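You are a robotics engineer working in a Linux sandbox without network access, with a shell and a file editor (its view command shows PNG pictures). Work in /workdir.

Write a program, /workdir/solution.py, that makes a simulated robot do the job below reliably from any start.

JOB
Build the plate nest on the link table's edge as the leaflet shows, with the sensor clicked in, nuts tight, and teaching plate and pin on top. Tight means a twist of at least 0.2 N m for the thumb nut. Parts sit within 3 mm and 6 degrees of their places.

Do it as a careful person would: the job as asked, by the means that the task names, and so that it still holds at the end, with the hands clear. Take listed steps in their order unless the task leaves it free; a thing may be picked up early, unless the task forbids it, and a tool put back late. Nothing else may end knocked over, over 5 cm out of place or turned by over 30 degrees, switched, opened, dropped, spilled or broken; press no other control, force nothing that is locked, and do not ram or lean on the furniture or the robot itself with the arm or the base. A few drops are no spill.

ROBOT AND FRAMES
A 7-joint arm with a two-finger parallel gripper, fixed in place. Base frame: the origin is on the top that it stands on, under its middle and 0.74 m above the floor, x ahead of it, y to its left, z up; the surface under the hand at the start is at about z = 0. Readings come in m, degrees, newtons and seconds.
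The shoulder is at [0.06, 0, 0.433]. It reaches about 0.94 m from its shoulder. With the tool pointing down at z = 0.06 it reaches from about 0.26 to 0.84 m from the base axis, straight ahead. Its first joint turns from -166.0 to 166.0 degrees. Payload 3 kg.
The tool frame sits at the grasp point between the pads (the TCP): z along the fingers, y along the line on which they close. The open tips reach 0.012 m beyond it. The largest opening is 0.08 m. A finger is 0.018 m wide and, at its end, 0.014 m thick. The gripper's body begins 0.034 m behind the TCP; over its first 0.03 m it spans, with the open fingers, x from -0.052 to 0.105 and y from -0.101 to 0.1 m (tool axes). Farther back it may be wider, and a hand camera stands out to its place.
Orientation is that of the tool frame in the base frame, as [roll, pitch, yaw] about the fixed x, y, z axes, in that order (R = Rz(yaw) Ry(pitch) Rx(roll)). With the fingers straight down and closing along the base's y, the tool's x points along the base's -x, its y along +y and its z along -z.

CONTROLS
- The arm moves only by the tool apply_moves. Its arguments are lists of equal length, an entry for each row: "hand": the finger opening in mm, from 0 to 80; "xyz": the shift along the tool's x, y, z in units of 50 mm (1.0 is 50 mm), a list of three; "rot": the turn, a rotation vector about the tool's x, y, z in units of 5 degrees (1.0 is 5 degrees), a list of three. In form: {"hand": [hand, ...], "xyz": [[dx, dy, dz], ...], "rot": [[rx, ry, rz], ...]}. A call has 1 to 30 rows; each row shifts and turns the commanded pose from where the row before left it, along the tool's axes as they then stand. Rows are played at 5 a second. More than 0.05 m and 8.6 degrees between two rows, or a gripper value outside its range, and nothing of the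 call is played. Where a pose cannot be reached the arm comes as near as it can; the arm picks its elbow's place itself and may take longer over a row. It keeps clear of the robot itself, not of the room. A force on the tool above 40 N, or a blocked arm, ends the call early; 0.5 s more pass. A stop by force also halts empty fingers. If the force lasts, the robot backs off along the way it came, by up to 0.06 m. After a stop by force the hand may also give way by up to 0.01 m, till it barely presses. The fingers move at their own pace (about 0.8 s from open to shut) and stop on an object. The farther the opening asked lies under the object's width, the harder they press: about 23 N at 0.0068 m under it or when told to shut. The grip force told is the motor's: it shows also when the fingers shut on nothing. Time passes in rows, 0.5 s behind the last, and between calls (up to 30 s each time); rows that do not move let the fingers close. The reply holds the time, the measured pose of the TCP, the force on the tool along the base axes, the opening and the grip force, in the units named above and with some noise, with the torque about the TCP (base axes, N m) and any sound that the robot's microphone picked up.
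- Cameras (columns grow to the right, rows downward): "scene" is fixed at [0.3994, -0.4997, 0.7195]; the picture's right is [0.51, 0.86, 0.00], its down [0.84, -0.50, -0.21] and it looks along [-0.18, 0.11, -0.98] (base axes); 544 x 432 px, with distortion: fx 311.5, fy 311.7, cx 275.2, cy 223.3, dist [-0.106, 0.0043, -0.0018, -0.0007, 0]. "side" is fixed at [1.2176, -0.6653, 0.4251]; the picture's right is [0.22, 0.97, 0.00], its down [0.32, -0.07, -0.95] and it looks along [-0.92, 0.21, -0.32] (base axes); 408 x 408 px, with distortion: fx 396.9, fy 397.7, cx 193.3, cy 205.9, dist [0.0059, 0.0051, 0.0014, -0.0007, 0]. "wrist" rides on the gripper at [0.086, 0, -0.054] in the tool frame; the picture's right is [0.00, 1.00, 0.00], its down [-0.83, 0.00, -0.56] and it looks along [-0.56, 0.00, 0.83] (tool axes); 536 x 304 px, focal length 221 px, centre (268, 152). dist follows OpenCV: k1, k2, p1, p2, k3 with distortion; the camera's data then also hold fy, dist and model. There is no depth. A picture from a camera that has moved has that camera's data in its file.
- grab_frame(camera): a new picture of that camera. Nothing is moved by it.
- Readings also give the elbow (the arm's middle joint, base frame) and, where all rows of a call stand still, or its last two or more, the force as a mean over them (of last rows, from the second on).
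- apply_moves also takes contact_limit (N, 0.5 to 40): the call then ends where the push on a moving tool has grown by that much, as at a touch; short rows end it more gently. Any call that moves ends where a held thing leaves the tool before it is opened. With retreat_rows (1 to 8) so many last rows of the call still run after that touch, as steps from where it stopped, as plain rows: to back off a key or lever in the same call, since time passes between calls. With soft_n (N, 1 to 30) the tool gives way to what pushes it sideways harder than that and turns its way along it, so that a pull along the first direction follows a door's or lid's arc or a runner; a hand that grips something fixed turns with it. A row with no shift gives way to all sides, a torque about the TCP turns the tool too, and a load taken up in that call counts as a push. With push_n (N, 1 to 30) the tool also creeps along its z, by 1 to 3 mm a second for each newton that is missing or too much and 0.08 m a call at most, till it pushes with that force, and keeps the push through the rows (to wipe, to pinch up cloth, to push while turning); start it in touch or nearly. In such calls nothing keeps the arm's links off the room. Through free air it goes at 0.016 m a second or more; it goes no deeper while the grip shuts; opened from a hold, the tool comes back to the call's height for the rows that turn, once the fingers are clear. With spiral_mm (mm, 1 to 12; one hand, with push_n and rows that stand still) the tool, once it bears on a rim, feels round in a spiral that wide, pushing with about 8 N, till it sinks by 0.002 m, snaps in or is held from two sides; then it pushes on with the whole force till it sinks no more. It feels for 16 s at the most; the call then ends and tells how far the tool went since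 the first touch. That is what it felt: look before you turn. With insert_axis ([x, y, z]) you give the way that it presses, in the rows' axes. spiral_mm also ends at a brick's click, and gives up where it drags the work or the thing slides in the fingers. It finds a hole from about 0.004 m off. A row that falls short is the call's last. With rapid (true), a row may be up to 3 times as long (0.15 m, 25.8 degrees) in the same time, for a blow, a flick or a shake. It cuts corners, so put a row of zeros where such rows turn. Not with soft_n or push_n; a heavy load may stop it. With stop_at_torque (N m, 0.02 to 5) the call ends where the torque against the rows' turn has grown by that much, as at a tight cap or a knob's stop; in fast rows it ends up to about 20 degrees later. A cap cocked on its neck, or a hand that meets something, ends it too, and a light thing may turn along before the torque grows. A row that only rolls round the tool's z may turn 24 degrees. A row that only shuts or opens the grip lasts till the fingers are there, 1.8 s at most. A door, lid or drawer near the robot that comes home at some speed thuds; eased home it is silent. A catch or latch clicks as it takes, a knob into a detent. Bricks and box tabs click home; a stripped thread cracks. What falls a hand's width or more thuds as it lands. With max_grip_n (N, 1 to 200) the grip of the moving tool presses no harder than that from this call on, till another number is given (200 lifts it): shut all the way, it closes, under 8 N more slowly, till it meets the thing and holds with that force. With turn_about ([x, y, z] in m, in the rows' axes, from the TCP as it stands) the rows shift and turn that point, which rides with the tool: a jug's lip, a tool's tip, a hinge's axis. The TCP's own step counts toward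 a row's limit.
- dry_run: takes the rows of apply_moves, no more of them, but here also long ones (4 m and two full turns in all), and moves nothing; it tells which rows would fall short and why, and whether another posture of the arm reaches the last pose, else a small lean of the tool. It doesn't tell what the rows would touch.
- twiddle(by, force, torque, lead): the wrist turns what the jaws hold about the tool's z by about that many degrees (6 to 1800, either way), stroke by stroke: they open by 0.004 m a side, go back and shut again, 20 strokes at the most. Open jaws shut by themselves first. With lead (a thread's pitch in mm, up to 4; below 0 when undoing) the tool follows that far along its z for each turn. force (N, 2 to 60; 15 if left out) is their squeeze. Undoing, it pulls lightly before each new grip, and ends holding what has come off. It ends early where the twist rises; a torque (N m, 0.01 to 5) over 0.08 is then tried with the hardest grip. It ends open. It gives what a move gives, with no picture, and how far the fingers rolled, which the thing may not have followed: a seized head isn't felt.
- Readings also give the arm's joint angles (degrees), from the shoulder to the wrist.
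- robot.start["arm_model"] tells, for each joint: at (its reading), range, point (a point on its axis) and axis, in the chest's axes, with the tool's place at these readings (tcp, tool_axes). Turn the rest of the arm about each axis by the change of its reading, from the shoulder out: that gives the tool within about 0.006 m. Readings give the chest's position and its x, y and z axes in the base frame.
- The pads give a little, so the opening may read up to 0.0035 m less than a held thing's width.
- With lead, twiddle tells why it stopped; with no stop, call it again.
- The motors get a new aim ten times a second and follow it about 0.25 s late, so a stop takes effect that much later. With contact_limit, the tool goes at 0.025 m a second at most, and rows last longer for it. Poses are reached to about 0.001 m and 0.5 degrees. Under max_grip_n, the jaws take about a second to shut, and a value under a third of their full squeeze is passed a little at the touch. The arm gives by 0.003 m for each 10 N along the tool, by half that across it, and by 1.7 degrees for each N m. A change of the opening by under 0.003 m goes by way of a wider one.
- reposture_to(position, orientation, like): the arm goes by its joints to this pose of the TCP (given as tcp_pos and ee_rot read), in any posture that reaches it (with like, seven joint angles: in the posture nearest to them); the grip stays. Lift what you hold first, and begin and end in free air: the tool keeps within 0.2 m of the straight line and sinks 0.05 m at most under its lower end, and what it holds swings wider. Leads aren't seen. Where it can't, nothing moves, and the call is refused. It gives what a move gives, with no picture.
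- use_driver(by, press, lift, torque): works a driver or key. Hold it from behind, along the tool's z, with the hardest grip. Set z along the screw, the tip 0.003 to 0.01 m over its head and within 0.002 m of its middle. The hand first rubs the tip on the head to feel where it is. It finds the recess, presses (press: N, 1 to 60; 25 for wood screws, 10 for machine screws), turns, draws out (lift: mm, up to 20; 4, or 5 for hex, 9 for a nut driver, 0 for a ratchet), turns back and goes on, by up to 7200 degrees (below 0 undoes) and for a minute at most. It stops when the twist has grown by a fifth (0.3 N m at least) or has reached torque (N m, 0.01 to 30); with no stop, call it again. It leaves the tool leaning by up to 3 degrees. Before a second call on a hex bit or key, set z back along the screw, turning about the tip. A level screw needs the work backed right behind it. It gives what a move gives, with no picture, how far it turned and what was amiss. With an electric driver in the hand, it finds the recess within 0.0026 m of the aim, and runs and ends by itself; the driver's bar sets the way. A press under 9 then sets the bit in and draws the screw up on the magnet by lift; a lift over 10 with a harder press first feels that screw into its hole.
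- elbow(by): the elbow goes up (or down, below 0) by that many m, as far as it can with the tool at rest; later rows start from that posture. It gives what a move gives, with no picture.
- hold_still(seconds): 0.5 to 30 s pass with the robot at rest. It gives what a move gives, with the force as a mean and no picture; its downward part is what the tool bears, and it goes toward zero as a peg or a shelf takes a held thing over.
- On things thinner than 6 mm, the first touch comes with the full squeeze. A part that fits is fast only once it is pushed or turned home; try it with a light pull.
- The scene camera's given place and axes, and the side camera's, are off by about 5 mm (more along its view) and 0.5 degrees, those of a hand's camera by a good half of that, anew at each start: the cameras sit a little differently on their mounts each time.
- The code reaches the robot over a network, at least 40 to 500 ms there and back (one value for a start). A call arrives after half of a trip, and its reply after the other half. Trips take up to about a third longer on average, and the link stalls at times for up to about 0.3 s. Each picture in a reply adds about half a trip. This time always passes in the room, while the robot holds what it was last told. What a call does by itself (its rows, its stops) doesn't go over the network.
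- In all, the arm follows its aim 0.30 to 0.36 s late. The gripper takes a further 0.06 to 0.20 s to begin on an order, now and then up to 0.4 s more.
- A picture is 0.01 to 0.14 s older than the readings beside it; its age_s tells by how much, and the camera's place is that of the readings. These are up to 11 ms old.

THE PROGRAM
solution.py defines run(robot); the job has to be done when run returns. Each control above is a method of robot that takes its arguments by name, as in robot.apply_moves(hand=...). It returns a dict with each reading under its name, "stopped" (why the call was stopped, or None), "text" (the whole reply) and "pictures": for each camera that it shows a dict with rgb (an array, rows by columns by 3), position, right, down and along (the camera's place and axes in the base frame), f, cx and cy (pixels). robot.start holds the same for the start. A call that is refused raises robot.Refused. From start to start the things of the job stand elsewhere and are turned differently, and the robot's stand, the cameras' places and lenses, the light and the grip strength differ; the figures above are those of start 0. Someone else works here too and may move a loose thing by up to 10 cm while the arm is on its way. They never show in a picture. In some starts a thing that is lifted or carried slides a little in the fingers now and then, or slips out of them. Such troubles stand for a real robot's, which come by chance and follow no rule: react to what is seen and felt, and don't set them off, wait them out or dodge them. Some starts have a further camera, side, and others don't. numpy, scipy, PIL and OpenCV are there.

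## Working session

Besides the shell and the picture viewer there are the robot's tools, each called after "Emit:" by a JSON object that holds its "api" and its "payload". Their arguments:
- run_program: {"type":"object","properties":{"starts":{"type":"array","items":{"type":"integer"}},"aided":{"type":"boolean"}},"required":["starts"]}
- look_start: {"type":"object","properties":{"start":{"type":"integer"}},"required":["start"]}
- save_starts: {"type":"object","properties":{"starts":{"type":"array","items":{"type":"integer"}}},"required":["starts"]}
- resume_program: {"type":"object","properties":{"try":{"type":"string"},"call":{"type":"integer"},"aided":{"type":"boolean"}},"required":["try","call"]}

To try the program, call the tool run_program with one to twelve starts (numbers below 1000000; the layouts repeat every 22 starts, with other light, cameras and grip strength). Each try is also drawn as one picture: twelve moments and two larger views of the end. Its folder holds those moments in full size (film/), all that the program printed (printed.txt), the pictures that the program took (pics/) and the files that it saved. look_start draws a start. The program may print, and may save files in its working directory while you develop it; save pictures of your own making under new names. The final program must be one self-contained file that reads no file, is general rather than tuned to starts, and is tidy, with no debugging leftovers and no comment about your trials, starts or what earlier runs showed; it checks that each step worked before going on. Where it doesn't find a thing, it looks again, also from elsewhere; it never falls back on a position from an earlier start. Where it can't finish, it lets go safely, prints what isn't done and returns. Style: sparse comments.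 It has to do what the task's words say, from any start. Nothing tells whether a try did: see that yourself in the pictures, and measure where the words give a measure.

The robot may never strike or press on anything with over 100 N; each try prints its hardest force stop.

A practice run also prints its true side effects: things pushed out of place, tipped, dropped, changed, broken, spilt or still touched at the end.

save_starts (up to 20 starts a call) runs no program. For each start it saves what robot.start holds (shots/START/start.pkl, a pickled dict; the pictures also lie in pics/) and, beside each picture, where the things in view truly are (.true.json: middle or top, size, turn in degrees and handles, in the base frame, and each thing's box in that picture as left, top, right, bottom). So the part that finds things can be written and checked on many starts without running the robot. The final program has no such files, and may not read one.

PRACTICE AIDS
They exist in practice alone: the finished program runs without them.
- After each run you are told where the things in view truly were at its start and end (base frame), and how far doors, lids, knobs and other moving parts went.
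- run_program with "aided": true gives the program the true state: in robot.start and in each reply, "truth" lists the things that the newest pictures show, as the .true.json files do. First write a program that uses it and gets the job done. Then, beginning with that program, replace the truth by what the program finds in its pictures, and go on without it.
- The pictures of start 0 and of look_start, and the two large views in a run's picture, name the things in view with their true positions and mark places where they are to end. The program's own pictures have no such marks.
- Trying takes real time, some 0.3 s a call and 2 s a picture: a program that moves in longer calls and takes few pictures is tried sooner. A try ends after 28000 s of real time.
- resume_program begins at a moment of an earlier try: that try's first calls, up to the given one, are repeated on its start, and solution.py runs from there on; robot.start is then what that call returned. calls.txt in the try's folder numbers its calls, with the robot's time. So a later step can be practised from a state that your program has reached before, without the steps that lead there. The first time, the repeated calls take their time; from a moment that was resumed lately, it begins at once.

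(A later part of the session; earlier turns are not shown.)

Emit:
{"api": "run_program", "payload": {"starts": [1,3,4,5,6,7,8,9,11,13,14,17], "aided": true}}

```text
start 1: the program ran to its end; ended at 18 s after 13 calls; force stops 0; side effects: none; picture: runs/008_start1/film.png
truly, at the start (base frame, m): height spacer middle [0.282, 0.271, 0.009], turned -174.0 degrees; nest deck middle [-0.033, 0.312, 0.005], turned 68.0 degrees; corner guide middle [0.397, 0.655, 0.022], turned 12.0 degrees; corner guide middle [0.39, 0.328, 0.022], turned -81.0 degrees; corner guide middle [0.584, 0.481, 0.022], turned 112.0 degrees; corner guide middle [0.313, 0.368, 0.022], turned -81.0 degrees; teaching plate middle [0.301, 0.602, 0.015], turned 131.0 degrees; teaching pin middle [0.376, 0.372, 0.025], turned -12.0 degrees; plate sensor middle [0.607, 0.647, 0.018], turned -118.0 degrees; thumb nut middle [0.438, 0.356, 0.009], turned 9.0 degrees; thumb nut middle [0.662, 0.521, 0.009], turned -5.0 degrees; leaflet middle [-0.001, 0.626, 0.133], turned 43.0 degrees
truly, at the end (base frame, m): height spacer middle [0.282, 0.271, 0.009], turned -174.0 degrees; nest deck middle [-0.033, 0.312, 0.005], turned 68.0 degrees; corner guide middle [0.397, 0.655, 0.022], turned 12.0 degrees; corner guide middle [0.39, 0.328, 0.022], turned -81.0 degrees; corner guide middle [0.584, 0.481, 0.022], turned 112.0 degrees; corner guide middle [0.313, 0.368, 0.022], turned -81.0 degrees; teaching plate middle [0.301, 0.602, 0.015], turned 131.0 degrees; teaching pin middle [0.376, 0.372, 0.025], turned -12.0 degrees; plate sensor middle [0.607, 0.647, 0.018], turned -118.0 degrees; thumb nut middle [0.438, 0.356, 0.009], turned 9.0 degrees; thumb nut middle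 [0.662, 0.521, 0.009], turned -5.0 degrees; parts holder middle [0.516, 0.544, 0.01], turned 45.0 degrees
True 13 0.8 [ 39.  -1.   0. 130.  -0.  73.   0.] [55.0, -1.4, -16.3, 130.0, -0.2, 73.4, 0.1] 4.5 794.7558259963989
True 4 2.5 [ 74.  -1.   0. 130.  -0.  73.  -0.] [70.3, -1.7, 3.6, 130.2, 0.1, 73.4, 0.3] 7.2 797.269336938858
True 7 1.8 [109.  -1.   0. 130.  -0.  73.  -0.] [85.3, -1.6, 23.6, 130.1, 0.6, 73.3, -0.1] 9.8 799.9195864200592
True 8 1.9 [101.  36.   0.  83.  -0.  77.  -0.] [86.7, 37.5, 18.5, 81.6, -10.7, 78.0, 6.2] 12.6 802.3769533634186
True 4 2.5 [74. 36.  0. 83. -0. 77. -0.] [67.4, 35.8, 8.0, 82.9, -4.3, 76.6, 2.4] 15.3 805.2693479061127
True 4 3.4 [47. 36.  0. 83. -0. 77. -0.] [49.2, 35.9, -3.0, 82.6, 1.7, 76.4, -1.0] 18.0 807.843652009964

start 3: the program ran to its end; ended at 17 s after 13 calls; force stops 0; side effects: none; picture: runs/008_start3/film.png
truly, at the start (base frame, m): height spacer middle [0.401, 0.275, 0.009], turned -47.0 degrees; nest deck middle [0.289, 0.089, 0.005], turned -157.0 degrees; corner guide middle [0.374, 0.463, 0.022], turned -50.0 degrees; corner guide middle [0.444, 0.505, 0.022], turned -13.0 degrees; corner guide middle [0.263, 0.758, 0.022], turned -93.0 degrees; corner guide middle [0.502, 0.722, 0.022], turned 167.0 degrees; teaching plate middle [0.171, 0.63, 0.015], turned 30.0 degrees; teaching pin middle [0.483, 0.651, 0.025], turned 73.0 degrees; plate sensor middle [0.318, 0.594, 0.018], turned 77.0 degrees; thumb nut middle [0.428, 0.588, 0.009], turned 100.0 degrees; thumb nut middle [0.436, 0.378, 0.009], turned 10.0 degrees
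truly, at the end (base frame, m): height spacer middle [0.401, 0.275, 0.009], turned -47.0 degrees; nest deck middle [0.289, 0.089, 0.005], turned -157.0 degrees; corner guide middle [0.374, 0.463, 0.022], turned -50.0 degrees; corner guide middle [0.444, 0.505, 0.022], turned -13.0 degrees; corner guide middle [0.263, 0.758, 0.022], turned -93.0 degrees; corner guide middle [0.502, 0.722, 0.022], turned 167.0 degrees; teaching plate middle [0.171, 0.63, 0.015], turned 30.0 degrees; teaching pin middle [0.483, 0.651, 0.025], turned 73.0 degrees; plate sensor middle [0.318, 0.594, 0.018], turned 77.0 degrees; thumb nut middle [0.428, 0.588, 0.009], turned 100.0 degrees; thumb nut middle [0.436, 0.378, 0.009], turned 10.0 degrees
True 5 0.8 [ 16.  -1.  -0. 130.  -0.  73.   0.] [14.4, -1.6, 1.2, 130.4, 0.0, 73.1, -0.3] 2.7 777.2075538635254
True 7 4.4 [ 51.  -1.  -0. 130.  -0.  73.   0.] [31.4, -0.7, 19.0, 129.3, -0.1, 73.5, -0.4] 5.1 779.4080035686493
True 9 1.0 [ 86.  -1.  -0. 130.  -0.  73.   0.] [48.5, -2.0, 37.0, 130.3, 1.0, 73.3, -0.9] 7.8 782.1876184940338
True 8 2.4 [78. 36. -0. 83. -0. 77.  0.] [56.8, 38.9, 27.7, 82.4, -16.2, 78.3, 9.2] 10.4 784.5797996520996
True 5 1.8 [51. 36. -0. 83. -0. 77.  0.] [36.8, 36.8, 18.0, 82.9, -10.1, 76.9, 5.6] 13.5 787.6864891052246
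True 4 2.3 [24. 36. -0. 83. -0. 77.  0.] [17.7, 36.4, 7.8, 81.8, -4.6, 77.2, 2.4] 16.9 790.6567461490631

start 4: the program ran to its end; ended at 17 s after 13 calls; force stops 0; side effects: none; picture: runs/008_start4/film.png
truly, at the start (base frame, m): height spacer middle [0.316, -0.474, 0.009], turned 48.0 degrees; nest deck middle [0.235, -0.754, 0.005], turned 31.0 degrees; corner guide middle [0.092, -0.537, 0.022], turned -71.0 degrees; corner guide middle [0.226, -0.133, 0.022], turned 99.0 degrees; corner guide middle [0.444, -0.532, 0.022], turned -100.0 degrees; corner guide middle [0.31, -0.377, 0.022], turned -173.0 degrees; teaching plate middle [0.16, -0.287, 0.015], turned -115.0 degrees; teaching pin middle [0.135, -0.531, 0.025], turned -1.0 degrees; plate sensor middle [0.436, -0.168, 0.018], turned -89.0 degrees; thumb nut middle [0.429, -0.335, 0.009], turned 89.0 degrees; thumb nut middle [0.408, -0.457, 0.009], turned -26.0 degrees; leaflet middle [-0.049, -0.487, 0.133], turned 87.0 degrees
truly, at the end (base frame, m): height spacer middle [0.316, -0.474, 0.009], turned 48.0 degrees; nest deck middle [0.235, -0.754, 0.005], turned 31.0 degrees; corner guide middle [0.092, -0.537, 0.022], turned -71.0 degrees; corner guide middle [0.226, -0.133, 0.022], turned 99.0 degrees; corner guide middle [0.444, -0.532, 0.022], turned -100.0 degrees; corner guide middle [0.31, -0.377, 0.022], turned -173.0 degrees; teaching plate middle [0.16, -0.287, 0.015], turned -115.0 degrees; teaching pin middle [0.135, -0.531, 0.025], turned -1.0 degrees; plate sensor middle [0.436, -0.168, 0.018], turned -89.0 degrees; thumb nut middle [0.429, -0.335, 0.009], turned 89.0 degrees; thumb nut middle [0.408, -0.457, 0.009], turned -26.0 degrees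; leaflet middle [-0.049, -0.487, 0.133], turned 87.0 degrees
True 16 1.4 [-90.  -1.   0. 130.   0.  73.   0.] [-89.9, -1.6, -0.4, 130.6, 0.1, 72.8, 0.0] 4.9 778.7406556606293
True 6 2.0 [-55.  -1.   0. 130.   0.  73.   0.] [-69.3, -1.6, 13.9, 130.3, 0.2, 73.5, -0.4] 7.0 780.8017811775208
True 8 1.4 [-20.  -1.   0. 130.   0.  73.   0.] [-49.3, -1.7, 28.8, 130.1, 0.6, 73.4, -0.6] 9.4 783.3282015323639
True 8 1.0 [-28.  36.   0.  83.   0.  77.   0.] [-43.2, 37.2, 19.6, 82.5, -11.1, 77.7, 6.2] 12.0 785.7560317516327
True 4 1.3 [-55.  36.   0.  83.   0.  77.   0.] [-64.1, 36.2, 11.4, 82.4, -6.4, 77.4, 3.7] 14.5 788.4332406520844
True 4 1.0 [-82.  36.   0.  83.   0.  77.   0.] [-82.7, 35.4, 0.4, 83.0, -0.2, 76.4, 0.0] 16.9 790.6739921569824

start 5: the program ran to its end; ended at 17 s after 13 calls; force stops 0; side effects: none; picture: runs/008_start5/film.png
truly, at the start (base frame, m): height spacer middle [0.679, -0.086, 0.009], turned 58.0 degrees; nest deck middle [0.808, -0.267, 0.005], turned -64.0 degrees; corner guide middle [0.57, 0.083, 0.022], turned 120.0 degrees; corner guide middle [0.537, 0.044, 0.022], turned 121.0 degrees; corner guide middle [0.383, 0.356, 0.022], turned 157.0 degrees; corner guide middle [0.583, 0.195, 0.022], turned 116.0 degrees; teaching plate middle [0.296, -0.002, 0.015], turned 133.0 degrees; teaching pin middle [0.44, 0.05, 0.025], turned 156.0 degrees; plate sensor middle [0.438, -0.044, 0.018], turned -172.0 degrees; thumb nut middle [0.623, -0.026, 0.009], turned -144.0 degrees; thumb nut middle [0.492, 0.259, 0.009], turned 58.0 degrees; leaflet middle [0.34, -0.311, 0.133], turned 130.0 degrees
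truly, at the end (base frame, m): height spacer middle [0.679, -0.086, 0.009], turned 58.0 degrees; nest deck middle [0.808, -0.267, 0.005], turned -64.0 degrees; corner guide middle [0.57, 0.083, 0.022], turned 120.0 degrees; corner guide middle [0.537, 0.044, 0.022], turned 121.0 degrees; corner guide middle [0.383, 0.356, 0.022], turned 157.0 degrees; corner guide middle [0.583, 0.195, 0.022], turned 116.0 degrees; teaching plate middle [0.296, -0.002, 0.015], turned 133.0 degrees; teaching pin middle [0.44, 0.05, 0.025], turned 156.0 degrees; plate sensor middle [0.438, -0.044, 0.018], turned -172.0 degrees; thumb nut middle [0.623, -0.026, 0.009], turned -144.0 degrees; thumb nut middle [0.492, 0.259, 0.009], turned 58.0 degrees
True 8 0.7 [-21.  -1.  -0. 130.  -0.  73.  -0.] [-33.6, -1.5, 12.7, 130.1, 0.2, 73.4, -0.1] 3.2 778.8466930389404
True 8 0.6 [ 14.  -1.  -0. 130.  -0.  73.  -0.] [-14.4, -1.8, 28.4, 130.4, 0.7, 72.9, -0.5] 5.6 781.0803561210632
True 11 0.4 [ 49.  -1.  -0. 130.  -0.  73.  -0.] [4.3, -2.0, 44.6, 130.3, 1.0, 73.1, -0.8] 8.6 784.0357081890106
True 8 1.0 [41. 36. -0. 83. -0. 77. -0.] [15.3, 40.7, 34.7, 82.2, -20.8, 79.3, 11.9] 11.0 786.3775637149811
True 6 1.0 [14. 36. -0. 83. -0. 77. -0.] [-5.2, 38.5, 25.6, 82.0, -15.1, 78.5, 8.6] 14.2 789.4972689151764
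True 5 0.7 [-13.  36.  -0.  83.  -0.  77.  -0.] [-25.0, 37.0, 16.0, 81.9, -9.3, 77.7, 5.3] 17.0 792.1247773170471

start 6: the program ran to its end; ended at 19 s after 13 calls; force stops 0; side effects: none; picture: runs/008_start6/film.png
truly, at the start (base frame, m): height spacer middle [0.729, 0.489, 0.009], turned -101.0 degrees; nest deck middle [0.76, 0.339, 0.005], turned -173.0 degrees; corner guide middle [0.018, 0.375, 0.022], turned 170.0 degrees; corner guide middle [0.457, 0.208, 0.022], turned 123.0 degrees; corner guide middle [0.398, 0.524, 0.022], turned 115.0 degrees; corner guide middle [0.33, 0.355, 0.022], turned -40.0 degrees; teaching plate middle [0.507, 0.474, 0.015], turned -163.0 degrees; teaching pin middle [0.223, 0.561, 0.025], turned 29.0 degrees; plate sensor middle [0.288, 0.368, 0.018], turned 76.0 degrees; thumb nut middle [0.632, 0.481, 0.009], turned 73.0 degrees; thumb nut middle [0.264, 0.287, 0.009], turned -47.0 degrees; parts holder middle [0.193, 0.505, 0.01], turned 180.0 degrees
truly, at the end (base frame, m): height spacer middle [0.729, 0.489, 0.009], turned -101.0 degrees; nest deck middle [0.76, 0.339, 0.005], turned -173.0 degrees; corner guide middle [0.018, 0.375, 0.022], turned 170.0 degrees; corner guide middle [0.457, 0.208, 0.022], turned 123.0 degrees; corner guide middle [0.398, 0.524, 0.022], turned 115.0 degrees; corner guide middle [0.33, 0.355, 0.022], turned -40.0 degrees; teaching plate middle [0.507, 0.474, 0.015], turned -163.0 degrees; teaching pin middle [0.223, 0.561, 0.025], turned 29.0 degrees; plate sensor middle [0.288, 0.368, 0.018], turned 76.0 degrees; thumb nut middle [0.632, 0.481, 0.009], turned 73.0 degrees; thumb nut middle [0.264, 0.287, 0.009], turned -47.0 degrees; leaflet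 middle [0.541, 0.041, 0.133], turned -172.0 degrees
True 13 1.7 [ 26.  -1.  -0. 130.  -0.  73.  -0.] [51.6, -2.0, -25.4, 130.6, -0.6, 73.1, 0.3] 4.5 814.2227394580841
True 5 0.7 [ 61.  -1.  -0. 130.  -0.  73.  -0.] [66.7, -1.3, -5.5, 130.0, -0.2, 73.4, 0.3] 7.7 817.0222041606903
True 6 2.4 [ 96.  -1.  -0. 130.  -0.  73.  -0.] [81.4, -1.2, 14.5, 129.7, 0.1, 73.6, -0.3] 10.1 819.6510539054871
True 8 1.8 [88. 36. -0. 83. -0. 77. -0.] [79.6, 36.6, 11.1, 82.0, -6.3, 77.3, 3.7] 12.8 822.1298022270203
True 4 2.5 [61. 36. -0. 83. -0. 77. -0.] [60.3, 36.3, 1.0, 81.5, -0.3, 77.4, 0.2] 15.6 824.6948635578156
True 5 1.8 [34. 36. -0. 83. -0. 77. -0.] [41.7, 35.9, -9.7, 82.8, 5.6, 76.9, -3.3] 18.8 827.2836110591888

start 7: the program ran to its end; ended at 16 s after 13 calls; force stops 0; side effects: none; picture: runs/008_start7/film.png
truly, at the start (base frame, m): height spacer middle [0.792, -0.064, 0.009], turned 174.0 degrees; nest deck middle [0.63, -0.293, 0.005], turned 137.0 degrees; corner guide middle [0.636, 0.156, 0.022], turned -76.0 degrees; corner guide middle [0.458, 0.315, 0.022], turned 4.0 degrees; corner guide middle [0.469, 0.052, 0.022], turned -60.0 degrees; corner guide middle [0.248, 0.109, 0.022], turned 8.0 degrees; teaching plate middle [0.301, -0.035, 0.015], turned 141.0 degrees; teaching pin middle [0.592, -0.036, 0.025], turned 12.0 degrees; plate sensor middle [0.672, -0.006, 0.018], turned -139.0 degrees; thumb nut middle [0.543, 0.201, 0.009], turned -126.0 degrees; thumb nut middle [0.491, 0.252, 0.009], turned -129.0 degrees; leaflet middle [0.423, -0.354, 0.133], turned 134.0 degrees; parts holder middle [0.41, 0.198, 0.01], turned 135.0 degrees
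truly, at the end (base frame, m): height spacer middle [0.792, -0.064, 0.009], turned 174.0 degrees; nest deck middle [0.63, -0.293, 0.005], turned 137.0 degrees; corner guide middle [0.636, 0.156, 0.022], turned -76.0 degrees; corner guide middle [0.458, 0.315, 0.022], turned 4.0 degrees; corner guide middle [0.469, 0.052, 0.022], turned -60.0 degrees; corner guide middle [0.248, 0.109, 0.022], turned 8.0 degrees; teaching plate middle [0.301, -0.035, 0.015], turned 141.0 degrees; teaching pin middle [0.592, -0.036, 0.025], turned 12.0 degrees; plate sensor middle [0.672, -0.006, 0.018], turned -139.0 degrees; thumb nut middle [0.543, 0.201, 0.009], turned -126.0 degrees; thumb nut middle [0.491, 0.252, 0.009], turned -129.0 degrees; leaflet middle [0.423, -0.354, 0.133], turned 134.0 degrees
True 9 0.7 [-29.  -1.  -0. 130.   0.  73.   0.] [15.1, -2.1, -44.4, 130.3, -1.2, 73.0, 0.9] 3.4 796.4443116188049
True 8 0.8 [  6.  -1.  -0. 130.  -0.  73.  -0.] [30.4, -1.3, -24.6, 129.9, -0.7, 73.5, 0.6] 5.9 798.7520496845245
True 5 0.5 [ 41.  -1.  -0. 130.  -0.  73.  -0.] [45.9, -1.3, -5.3, 130.0, -0.1, 73.3, 0.2] 8.7 801.7728037834167
True 8 0.6 [33. 36. -0. 83. -0. 77. -0.] [41.4, 36.3, -11.7, 82.2, 6.9, 77.3, -3.9] 11.2 804.3569922447205
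True 7 0.3 [ 6. 36. -0. 83.  0. 77. -0.] [21.7, 37.6, -21.3, 82.2, 12.5, 77.9, -7.3] 13.4 807.1731338500977
True 8 1.7 [-21.  36.  -0.  83.   0.  77.  -0.] [1.3, 39.8, -30.5, 82.0, 18.1, 78.5, -10.4] 16.0 809.502920627594

start 8: the program ran to its end; ended at 18 s after 13 calls; force stops 0; side effects: none; picture: runs/008_start8/film.png
truly, at the start (base frame, m): height spacer middle [0.77, -0.073, 0.009], turned 64.0 degrees; nest deck middle [0.693, -0.442, 0.005], turned 75.0 degrees; corner guide middle [0.58, 0.154, 0.022], turned -85.0 degrees; corner guide middle [0.496, 0.252, 0.022], turned -74.0 degrees; corner guide middle [0.605, 0.081, 0.022], turned -6.0 degrees; corner guide middle [0.655, 0.133, 0.022], turned 5.0 degrees; teaching plate middle [0.339, 0.021, 0.015], turned 176.0 degrees; teaching pin middle [0.408, 0.345, 0.025], turned 167.0 degrees; plate sensor middle [0.613, -0.01, 0.018], turned 48.0 degrees; thumb nut middle [0.67, -0.043, 0.009], turned -11.0 degrees; thumb nut middle [0.516, 0.085, 0.009], turned 78.0 degrees; leaflet middle [0.358, -0.309, 0.133], turned 145.0 degrees
truly, at the end (base frame, m): height spacer middle [0.77, -0.073, 0.009], turned 64.0 degrees; nest deck middle [0.693, -0.442, 0.005], turned 75.0 degrees; corner guide middle [0.58, 0.154, 0.022], turned -85.0 degrees; corner guide middle [0.496, 0.252, 0.022], turned -74.0 degrees; corner guide middle [0.605, 0.081, 0.022], turned -6.0 degrees; corner guide middle [0.655, 0.133, 0.022], turned 5.0 degrees; teaching plate middle [0.339, 0.021, 0.015], turned 176.0 degrees; teaching pin middle [0.408, 0.345, 0.025], turned 167.0 degrees; plate sensor middle [0.613, -0.01, 0.018], turned 48.0 degrees; thumb nut middle [0.67, -0.043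, 0.009], turned -11.0 degrees; thumb nut middle [0.516, 0.085, 0.009], turned 78.0 degrees; leaflet middle [0.358, -0.309, 0.133], turned 145.0 degrees
True 7 1.1 [-30.  -1.   0. 130.   0.  73.   0.] [-36.1, -1.5, 6.0, 130.2, -0.1, 73.3, 0.1] 3.2 795.8694651126862
True 7 1.0 [  5.  -1.   0. 130.   0.  73.   0.] [-17.1, -1.4, 22.0, 130.1, 0.6, 73.4, -0.5] 5.7 798.1133630275726
True 10 1.0 [ 40.  -1.   0. 130.   0.  73.   0.] [1.7, -1.7, 38.1, 130.0, 1.0, 73.4, -0.8] 8.7 801.062216758728
True 8 0.5 [32. 36. -0. 83.  0. 77.  0.] [9.5, 39.4, 30.0, 82.1, -17.7, 78.8, 10.0] 11.3 803.3544485569
True 6 2.9 [ 5. 36.  0. 83.  0. 77.  0.] [-11.0, 36.9, 20.8, 83.1, -12.0, 77.5, 6.7] 14.8 806.6637995243073
True 4 1.1 [-22.  36.   0.  83.   0.  77.   0.] [-30.4, 35.8, 10.8, 83.0, -6.0, 76.7, 3.6] 17.4 809.1035130023956

start 9: the program ran to its end; ended at 20 s after 13 calls; force stops 0; side effects: none; picture: runs/008_start9/film.png
truly, at the start (base frame, m): height spacer middle [0.823, -0.323, 0.009], turned -107.0 degrees; nest deck middle [0.727, -0.137, 0.005], turned 141.0 degrees; corner guide middle [0.741, -0.012, 0.022], turned -76.0 degrees; corner guide middle [0.597, 0.108, 0.022], turned 129.0 degrees; corner guide middle [0.692, 0.053, 0.022], turned 90.0 degrees; corner guide middle [0.639, 0.071, 0.022], turned 54.0 degrees; teaching plate middle [0.354, -0.073, 0.015], turned -9.0 degrees; teaching pin middle [0.653, -0.011, 0.025], turned 98.0 degrees; plate sensor middle [0.31, 0.059, 0.018], turned 79.0 degrees; thumb nut middle [0.549, 0.21, 0.009], turned -58.0 degrees; thumb nut middle [0.445, 0.313, 0.009], turned -130.0 degrees; parts holder middle [0.445, 0.163, 0.01], turned 135.0 degrees
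truly, at the end (base frame, m): height spacer middle [0.823, -0.323, 0.009], turned -107.0 degrees; nest deck middle [0.727, -0.137, 0.005], turned 141.0 degrees; corner guide middle [0.741, -0.012, 0.022], turned -76.0 degrees; corner guide middle [0.597, 0.108, 0.022], turned 129.0 degrees; corner guide middle [0.692, 0.053, 0.022], turned 90.0 degrees; corner guide middle [0.639, 0.071, 0.022], turned 54.0 degrees; teaching plate middle [0.354, -0.073, 0.015], turned -9.0 degrees; teaching pin middle [0.653, -0.011, 0.025], turned 98.0 degrees; plate sensor middle [0.31, 0.059, 0.018], turned 79.0 degrees; thumb nut middle [0.549, 0.21, 0.009], turned -58.0 degrees; thumb nut middle [0.445, 0.313, 0.009], turned -130.0 degrees; leaflet middle [0.471, -0.417, 0.133], turned 128.0 degrees
True 10 3.0 [-27.  -1.  -0. 130.  -0.  73.  -0.] [3.0, -1.2, -30.0, 130.1, -0.4, 73.1, 0.1] 5.8 779.8749754428864
True 6 3.6 [  8.  -1.  -0. 130.  -0.  73.  -0.] [19.4, -1.6, -11.1, 130.6, -0.3, 73.3, 0.5] 8.4 782.50914478302
True 5 2.7 [ 43.  -1.  -0. 130.  -0.  73.  -0.] [35.8, -1.1, 7.5, 129.7, 0.2, 73.7, 0.1] 11.6 785.1724896430969
True 8 1.5 [35. 36.  0. 83. -0. 77. -0.] [35.4, 35.8, -0.3, 82.3, 0.2, 77.0, -0.2] 14.3 788.2015860080719
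True 5 1.8 [ 8. 36.  0. 83. -0. 77. -0.] [16.9, 36.2, -11.4, 82.6, 6.6, 77.1, -3.6] 17.5 790.7074046134949
True 7 2.9 [-19.  36.   0.  83.  -0.  77.  -0.] [-4.1, 37.5, -19.8, 81.6, 11.8, 78.0, -6.8] 20.1 793.5862722396851

start 11: the program ran to its end; ended at 19 s after 13 calls; force stops 0; side effects: none; picture: runs/008_start11/film.png
truly, at the start (base frame, m): height spacer middle [0.508, -0.684, 0.009], turned 88.0 degrees; nest deck middle [0.357, -0.667, 0.005], turned -133.0 degrees; corner guide middle [0.491, -0.371, 0.022], turned -21.0 degrees; corner guide middle [0.522, -0.179, 0.022], turned -14.0 degrees; corner guide middle [0.405, -0.361, 0.022], turned -84.0 degrees; corner guide middle [0.32, -0.228, 0.022], turned -117.0 degrees; teaching plate middle [0.387, 0.104, 0.015], turned -176.0 degrees; teaching pin middle [0.225, -0.031, 0.025], turned 169.0 degrees; plate sensor middle [0.258, -0.071, 0.018], turned 172.0 degrees; thumb nut middle [0.163, -0.202, 0.009], turned -100.0 degrees; thumb nut middle [0.548, -0.489, 0.009], turned -148.0 degrees; parts holder middle [0.43, -0.1, 0.01], turned 90.0 degrees
truly, at the end (base frame, m): height spacer middle [0.508, -0.684, 0.009], turned 88.0 degrees; nest deck middle [0.357, -0.667, 0.005], turned -133.0 degrees; corner guide middle [0.491, -0.371, 0.022], turned -21.0 degrees; corner guide middle [0.522, -0.179, 0.022], turned -14.0 degrees; corner guide middle [0.405, -0.361, 0.022], turned -84.0 degrees; corner guide middle [0.32, -0.228, 0.022], turned -117.0 degrees; teaching plate middle [0.387, 0.104, 0.015], turned -176.0 degrees; teaching pin middle [0.225, -0.031, 0.025], turned 169.0 degrees; plate sensor middle [0.258, -0.071, 0.018], turned 172.0 degrees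; thumb nut middle [0.163, -0.202, 0.009], turned -100.0 degrees; thumb nut middle [0.548, -0.489, 0.009], turned -148.0 degrees; leaflet middle [0.096, -0.475, 0.133], turned 79.0 degrees
True 9 1.0 [-59.  -1.  -0. 130.   0.  73.   0.] [-31.8, -1.4, -27.4, 129.9, -0.4, 73.5, 0.3] 3.6 814.5032155513763
True 5 0.7 [-24.  -1.  -0. 130.  -0.  73.   0.] [-14.2, -1.2, -10.0, 129.8, -0.2, 73.7, 0.2] 6.5 817.1210527420044
True 5 0.7 [ 11.  -1.  -0. 130.  -0.  73.  -0.] [3.5, -1.4, 7.4, 130.0, 0.1, 73.2, -0.1] 9.5 819.9264848232269
True 8 1.4 [ 3. 36. -0. 83. -0. 77. -0.] [0.7, 35.7, 2.9, 82.7, -1.7, 76.9, 0.8] 12.1 822.2941613197327
True 5 0.7 [-24.  36.  -0.  83.  -0.  77.   0.] [-18.5, 36.0, -7.5, 82.3, 4.3, 77.0, -2.6] 15.1 825.0048816204071
True 6 1.1 [-51.  36.  -0.  83.  -0.  77.   0.] [-38.0, 37.1, -17.4, 82.1, 10.3, 77.6, -6.2] 18.5 827.5953595638275

start 13: the program ran to its end; ended at 18 s after 13 calls; force stops 0; side effects: none; picture: runs/008_start13/film.png
truly, at the start (base frame, m): height spacer middle [0.446, -0.501, 0.009], turned 44.0 degrees; nest deck middle [0.29, -0.559, 0.005], turned 65.0 degrees; corner guide middle [0.443, 0.085, 0.022], turned -7.0 degrees; corner guide middle [0.419, -0.186, 0.022], turned -121.0 degrees; corner guide middle [0.468, -0.057, 0.022], turned 112.0 degrees; corner guide middle [0.335, -0.191, 0.022], turned 79.0 degrees; teaching plate middle [0.222, -0.1, 0.015], turned -36.0 degrees; teaching pin middle [0.372, -0.315, 0.025], turned -110.0 degrees; plate sensor middle [0.383, 0.128, 0.018], turned 136.0 degrees; thumb nut middle [0.395, -0.271, 0.009], turned -12.0 degrees; thumb nut middle [0.452, -0.419, 0.009], turned -36.0 degrees; leaflet middle [0.095, -0.473, 0.133], turned 89.0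 degrees
truly, at the end (base frame, m): height spacer middle [0.446, -0.501, 0.009], turned 44.0 degrees; nest deck middle [0.29, -0.559, 0.005], turned 65.0 degrees; corner guide middle [0.443, 0.085, 0.022], turned -7.0 degrees; corner guide middle [0.419, -0.186, 0.022], turned -121.0 degrees; corner guide middle [0.468, -0.057, 0.022], turned 112.0 degrees; corner guide middle [0.335, -0.191, 0.022], turned 79.0 degrees; teaching plate middle [0.222, -0.1, 0.015], turned -36.0 degrees; teaching pin middle [0.372, -0.315, 0.025], turned -110.0 degrees; plate sensor middle [0.383, 0.128, 0.018], turned 136.0 degrees; thumb nut middle [0.395, -0.271, 0.009], turned -12.0 degrees; thumb nut middle [0.452, -0.419, 0.009], turned -36.0 degrees; leaflet middle [0.095, -0.473, 0.133], turned 89.0 degrees
True 12 0.5 [-58.  -1.  -0. 130.   0.  73.   0.] [-64.2, -1.4, 6.1, 130.1, 0.2, 73.3, -0.4] 4.4 797.3710958957672
True 7 1.2 [-23.  -1.  -0. 130.   0.  73.   0.] [-44.5, -1.5, 21.5, 130.2, 0.5, 73.3, -0.3] 6.7 799.7522740364075
True 10 0.3 [ 12.  -1.  -0. 130.   0.  73.   0.] [-24.7, -1.7, 36.5, 130.2, 0.8, 73.2, -0.7] 9.7 802.655523777008
True 8 0.2 [ 4. 36. -0. 83.  0. 77.  0.] [-15.0, 38.4, 25.4, 82.1, -14.9, 78.4, 8.7] 12.2 805.0325157642365
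True 5 1.3 [-23.  36.  -0.  83.   0.  77.   0.] [-36.1, 37.0, 17.4, 82.1, -10.2, 77.6, 5.8] 15.2 808.1184434890747
True 4 1.2 [-50.  36.  -0.  83.   0.  77.   0.] [-55.7, 35.9, 7.4, 82.3, -4.0, 77.1, 2.2] 17.7 810.7351043224335

start 14: the program ran to its end; ended at 21 s after 13 calls; force stops 0; side effects: none; picture: runs/008_start14/film.png
truly, at the start (base frame, m): height spacer middle [0.741, 0.345, 0.009], turned 175.0 degrees; nest deck middle [0.851, 0.18, 0.005], turned -86.0 degrees; corner guide middle [0.465, 0.451, 0.022], turned -163.0 degrees; corner guide middle [0.267, 0.265, 0.022], turned 102.0 degrees; corner guide middle [0.394, 0.422, 0.022], turned -28.0 degrees; corner guide middle [0.415, 0.238, 0.011], turned -70.0 degrees; teaching plate middle [0.295, 0.167, 0.015], turned -178.0 degrees; teaching pin middle [0.406, 0.172, 0.025], turned -50.0 degrees; plate sensor middle [0.122, 0.443, 0.018], turned 141.0 degrees; thumb nut middle [0.172, 0.476, 0.009], turned 54.0 degrees; thumb nut middle [0.493, 0.343, 0.009], turned -164.0 degrees; leaflet middle [0.554, -0.008, 0.133], turned -178.0 degrees; parts holder middle [0.25, 0.38, 0.01], turned 180.0 degrees
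truly, at the end (base frame, m): height spacer middle [0.741, 0.345, 0.009], turned 175.0 degrees; nest deck middle [0.851, 0.18, 0.005], turned -86.0 degrees; corner guide middle [0.465, 0.451, 0.022], turned -163.0 degrees; corner guide middle [0.267, 0.265, 0.022], turned 102.0 degrees; corner guide middle [0.394, 0.422, 0.022], turned -28.0 degrees; corner guide middle [0.415, 0.238, 0.011], turned -70.0 degrees; teaching plate middle [0.295, 0.167, 0.015], turned -178.0 degrees; teaching pin middle [0.406, 0.172, 0.025], turned -50.0 degrees; plate sensor middle [0.122, 0.443, 0.018], turned 141.0 degrees; thumb nut middle [0.172, 0.476, 0.009], turned 54.0 degrees; thumb nut middle [0.493, 0.343, 0.009], turned -164.0 degrees; leaflet middle [0.554, -0.008, 0.133], turned -178.0 degrees
True 5 0.6 [ 12.  -1.   0. 130.  -0.  73.   0.] [13.6, -1.4, -1.2, 130.2, 0.1, 73.2, -0.2] 3.3 814.3015193939209
True 6 2.4 [ 47.  -1.   0. 130.   0.  73.   0.] [30.4, -1.5, 16.7, 130.1, 0.3, 73.3, -0.5] 6.1 816.9760091304779
True 9 1.7 [ 82.  -1.   0. 130.   0.  73.   0.] [47.5, -1.7, 34.7, 130.0, 0.7, 73.6, -0.7] 9.6 820.1339507102966
True 8 1.1 [74. 36.  0. 83. -0. 77.  0.] [54.7, 38.5, 26.1, 82.3, -15.2, 78.3, 8.6] 12.7 822.7595393657684
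True 5 1.0 [47. 36.  0. 83. -0. 77.  0.] [35.1, 36.9, 16.3, 82.1, -9.4, 77.7, 5.2] 16.5 825.9781849384308
True 4 4.9 [20. 36.  0. 83. -0. 77.  0.] [15.7, 36.9, 6.3, 81.2, -3.4, 77.2, 2.1] 19.8 828.6172118186951

start 17: the program ran to its end; ended at 21 s after 13 calls; force stops 0; side effects: none; picture: runs/008_start17/film.png
truly, at the start (base frame, m): height spacer middle [0.54, -0.309, 0.009], turned 163.0 degrees; nest deck middle [0.64, -0.448, 0.005], turned -94.0 degrees; corner guide middle [0.339, -0.24, 0.022], turned -175.0 degrees; corner guide middle [0.355, -0.005, 0.022], turned 5.0 degrees; corner guide middle [0.296, 0.289, 0.022], turned -165.0 degrees; corner guide middle [0.207, 0.253, 0.022], turned 100.0 degrees; teaching plate middle [0.203, -0.052, 0.015], turned -151.0 degrees; teaching pin middle [0.27, 0.245, 0.025], turned -24.0 degrees; plate sensor middle [0.414, 0.112, 0.018], turned -106.0 degrees; thumb nut middle [0.265, -0.213, 0.009], turned 52.0 degrees; thumb nut middle [0.666, -0.16, 0.009], turned -84.0 degrees; parts holder middle [0.269, 0.127, 0.01], turned 135.0 degrees; leaflet middle [0.233, -0.41, 0.133], turned 143.0 degrees
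truly, at the end (base frame, m): height spacer middle [0.54, -0.309, 0.009], turned 163.0 degrees; nest deck middle [0.64, -0.448, 0.005], turned -94.0 degrees; corner guide middle [0.339, -0.24, 0.022], turned -175.0 degrees; corner guide middle [0.355, -0.005, 0.022], turned 5.0 degrees; corner guide middle [0.296, 0.289, 0.022], turned -165.0 degrees; corner guide middle [0.207, 0.253, 0.022], turned 100.0 degrees; teaching plate middle [0.203, -0.052, 0.015], turned -151.0 degrees; teaching pin middle [0.27, 0.245, 0.025], turned -24.0 degrees; plate sensor middle [0.414, 0.112, 0.018], turned -106.0 degrees; thumb nut middle [0.265, -0.213, 0.009], turned 52.0 degrees; thumb nut middle [0.666, -0.16, 0.009], turned -84.0 degrees
True 7 0.9 [-28.  -1.  -0. 130.  -0.  73.  -0.] [-1.1, -1.7, -26.9, 130.3, -0.5, 73.2, 0.4] 3.6 813.4867985248566
True 5 2.0 [  7.  -1.  -0. 130.  -0.  73.  -0.] [15.3, -1.4, -8.6, 130.0, -0.3, 73.4, 0.2] 7.0 816.3632736206055
True 5 1.0 [ 42.  -1.  -0. 130.  -0.  73.  -0.] [32.1, -1.5, 9.9, 130.0, 0.0, 73.5, 0.0] 10.4 819.4384303092957
True 8 1.9 [34. 36.  0. 83. -0. 77. -0.] [31.5, 36.0, 3.3, 82.0, -1.9, 77.0, 1.1] 13.3 821.9643030166626
True 5 1.9 [ 7. 36. -0. 83. -0. 77. -0.] [11.5, 35.4, -6.2, 83.1, 3.8, 76.6, -2.2] 16.7 824.7775237560272
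True 6 1.7 [-20.  36.  -0.  83.  -0.  77.  -0.] [-8.3, 36.5, -15.4, 82.5, 8.9, 77.4, -5.1] 20.5 827.5621490478516
```

```bash
cd /workdir; ls runs; cat runs/*_start1/printed.txt runs/*_start3/printed.txt runs/*_start4/printed.txt
```

```text
002_start1
004_start2
005_start2
006_start0
007_start0
008_start1
008_start11
008_start13
008_start14
008_start17
008_start3
008_start4
008_start5
008_start6
008_start7
008_start8
008_start9
True 13 0.8 [ 39.  -1.   0. 130.  -0.  73.   0.] [55.0, -1.4, -16.3, 130.0, -0.2, 73.4, 0.1] 4.5 794.7558259963989
True 4 2.5 [ 74.  -1.   0. 130.  -0.  73.  -0.] [70.3, -1.7, 3.6, 130.2, 0.1, 73.4, 0.3] 7.2 797.269336938858
True 7 1.8 [109.  -1.   0. 130.  -0.  73.  -0.] [85.3, -1.6, 23.6, 130.1, 0.6, 73.3, -0.1] 9.8 799.9195864200592
True 8 1.9 [101.  36.   0.  83.  -0.  77.  -0.] [86.7, 37.5, 18.5, 81.6, -10.7, 78.0, 6.2] 12.6 802.3769533634186
True 4 2.5 [74. 36.  0. 83. -0. 77. -0.] [67.4, 35.8, 8.0, 82.9, -4.3, 76.6, 2.4] 15.3 805.2693479061127
True 4 3.4 [47. 36.  0. 83. -0. 77. -0.] [49.2, 35.9, -3.0, 82.6, 1.7, 76.4, -1.0] 18.0 807.843652009964
True 5 0.8 [ 16.  -1.  -0. 130.  -0.  73.   0.] [14.4, -1.6, 1.2, 130.4, 0.0, 73.1, -0.3] 2.7 777.2075538635254
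True 7 4.4 [ 51.  -1.  -0. 130.  -0.  73.   0.] [31.4, -0.7, 19.0, 129.3, -0.1, 73.5, -0.4] 5.1 779.4080035686493
True 9 1.0 [ 86.  -1.  -0. 130.  -0.  73.   0.] [48.5, -2.0, 37.0, 130.3, 1.0, 73.3, -0.9] 7.8 782.1876184940338
True 8 2.4 [78. 36. -0. 83. -0. 77.  0.] [56.8, 38.9, 27.7, 82.4, -16.2, 78.3, 9.2] 10.4 784.5797996520996
True 5 1.8 [51. 36. -0. 83. -0. 77.  0.] [36.8, 36.8, 18.0, 82.9, -10.1, 76.9, 5.6] 13.5 787.6864891052246
True 4 2.3 [24. 36. -0. 83. -0. 77.  0.] [17.7, 36.4, 7.8, 81.8, -4.6, 77.2, 2.4] 16.9 790.6567461490631
True 16 1.4 [-90.  -1.   0. 130.   0.  73.   0.] [-89.9, -1.6, -0.4, 130.6, 0.1, 72.8, 0.0] 4.9 778.7406556606293
True 6 2.0 [-55.  -1.   0. 130.   0.  73.   0.] [-69.3, -1.6, 13.9, 130.3, 0.2, 73.5, -0.4] 7.0 780.8017811775208
True 8 1.4 [-20.  -1.   0. 130.   0.  73.   0.] [-49.3, -1.7, 28.8, 130.1, 0.6, 73.4, -0.6] 9.4 783.3282015323639
True 8 1.0 [-28.  36.   0.  83.   0.  77.   0.] [-43.2, 37.2, 19.6, 82.5, -11.1, 77.7, 6.2] 12.0 785.7560317516327
True 4 1.3 [-55.  36.   0.  83.   0.  77.   0.] [-64.1, 36.2, 11.4, 82.4, -6.4, 77.4, 3.7] 14.5 788.4332406520844
True 4 1.0 [-82.  36.   0.  83.   0.  77.   0.] [-82.7, 35.4, 0.4, 83.0, -0.2, 76.4, 0.0] 16.9 790.6739921569824
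```

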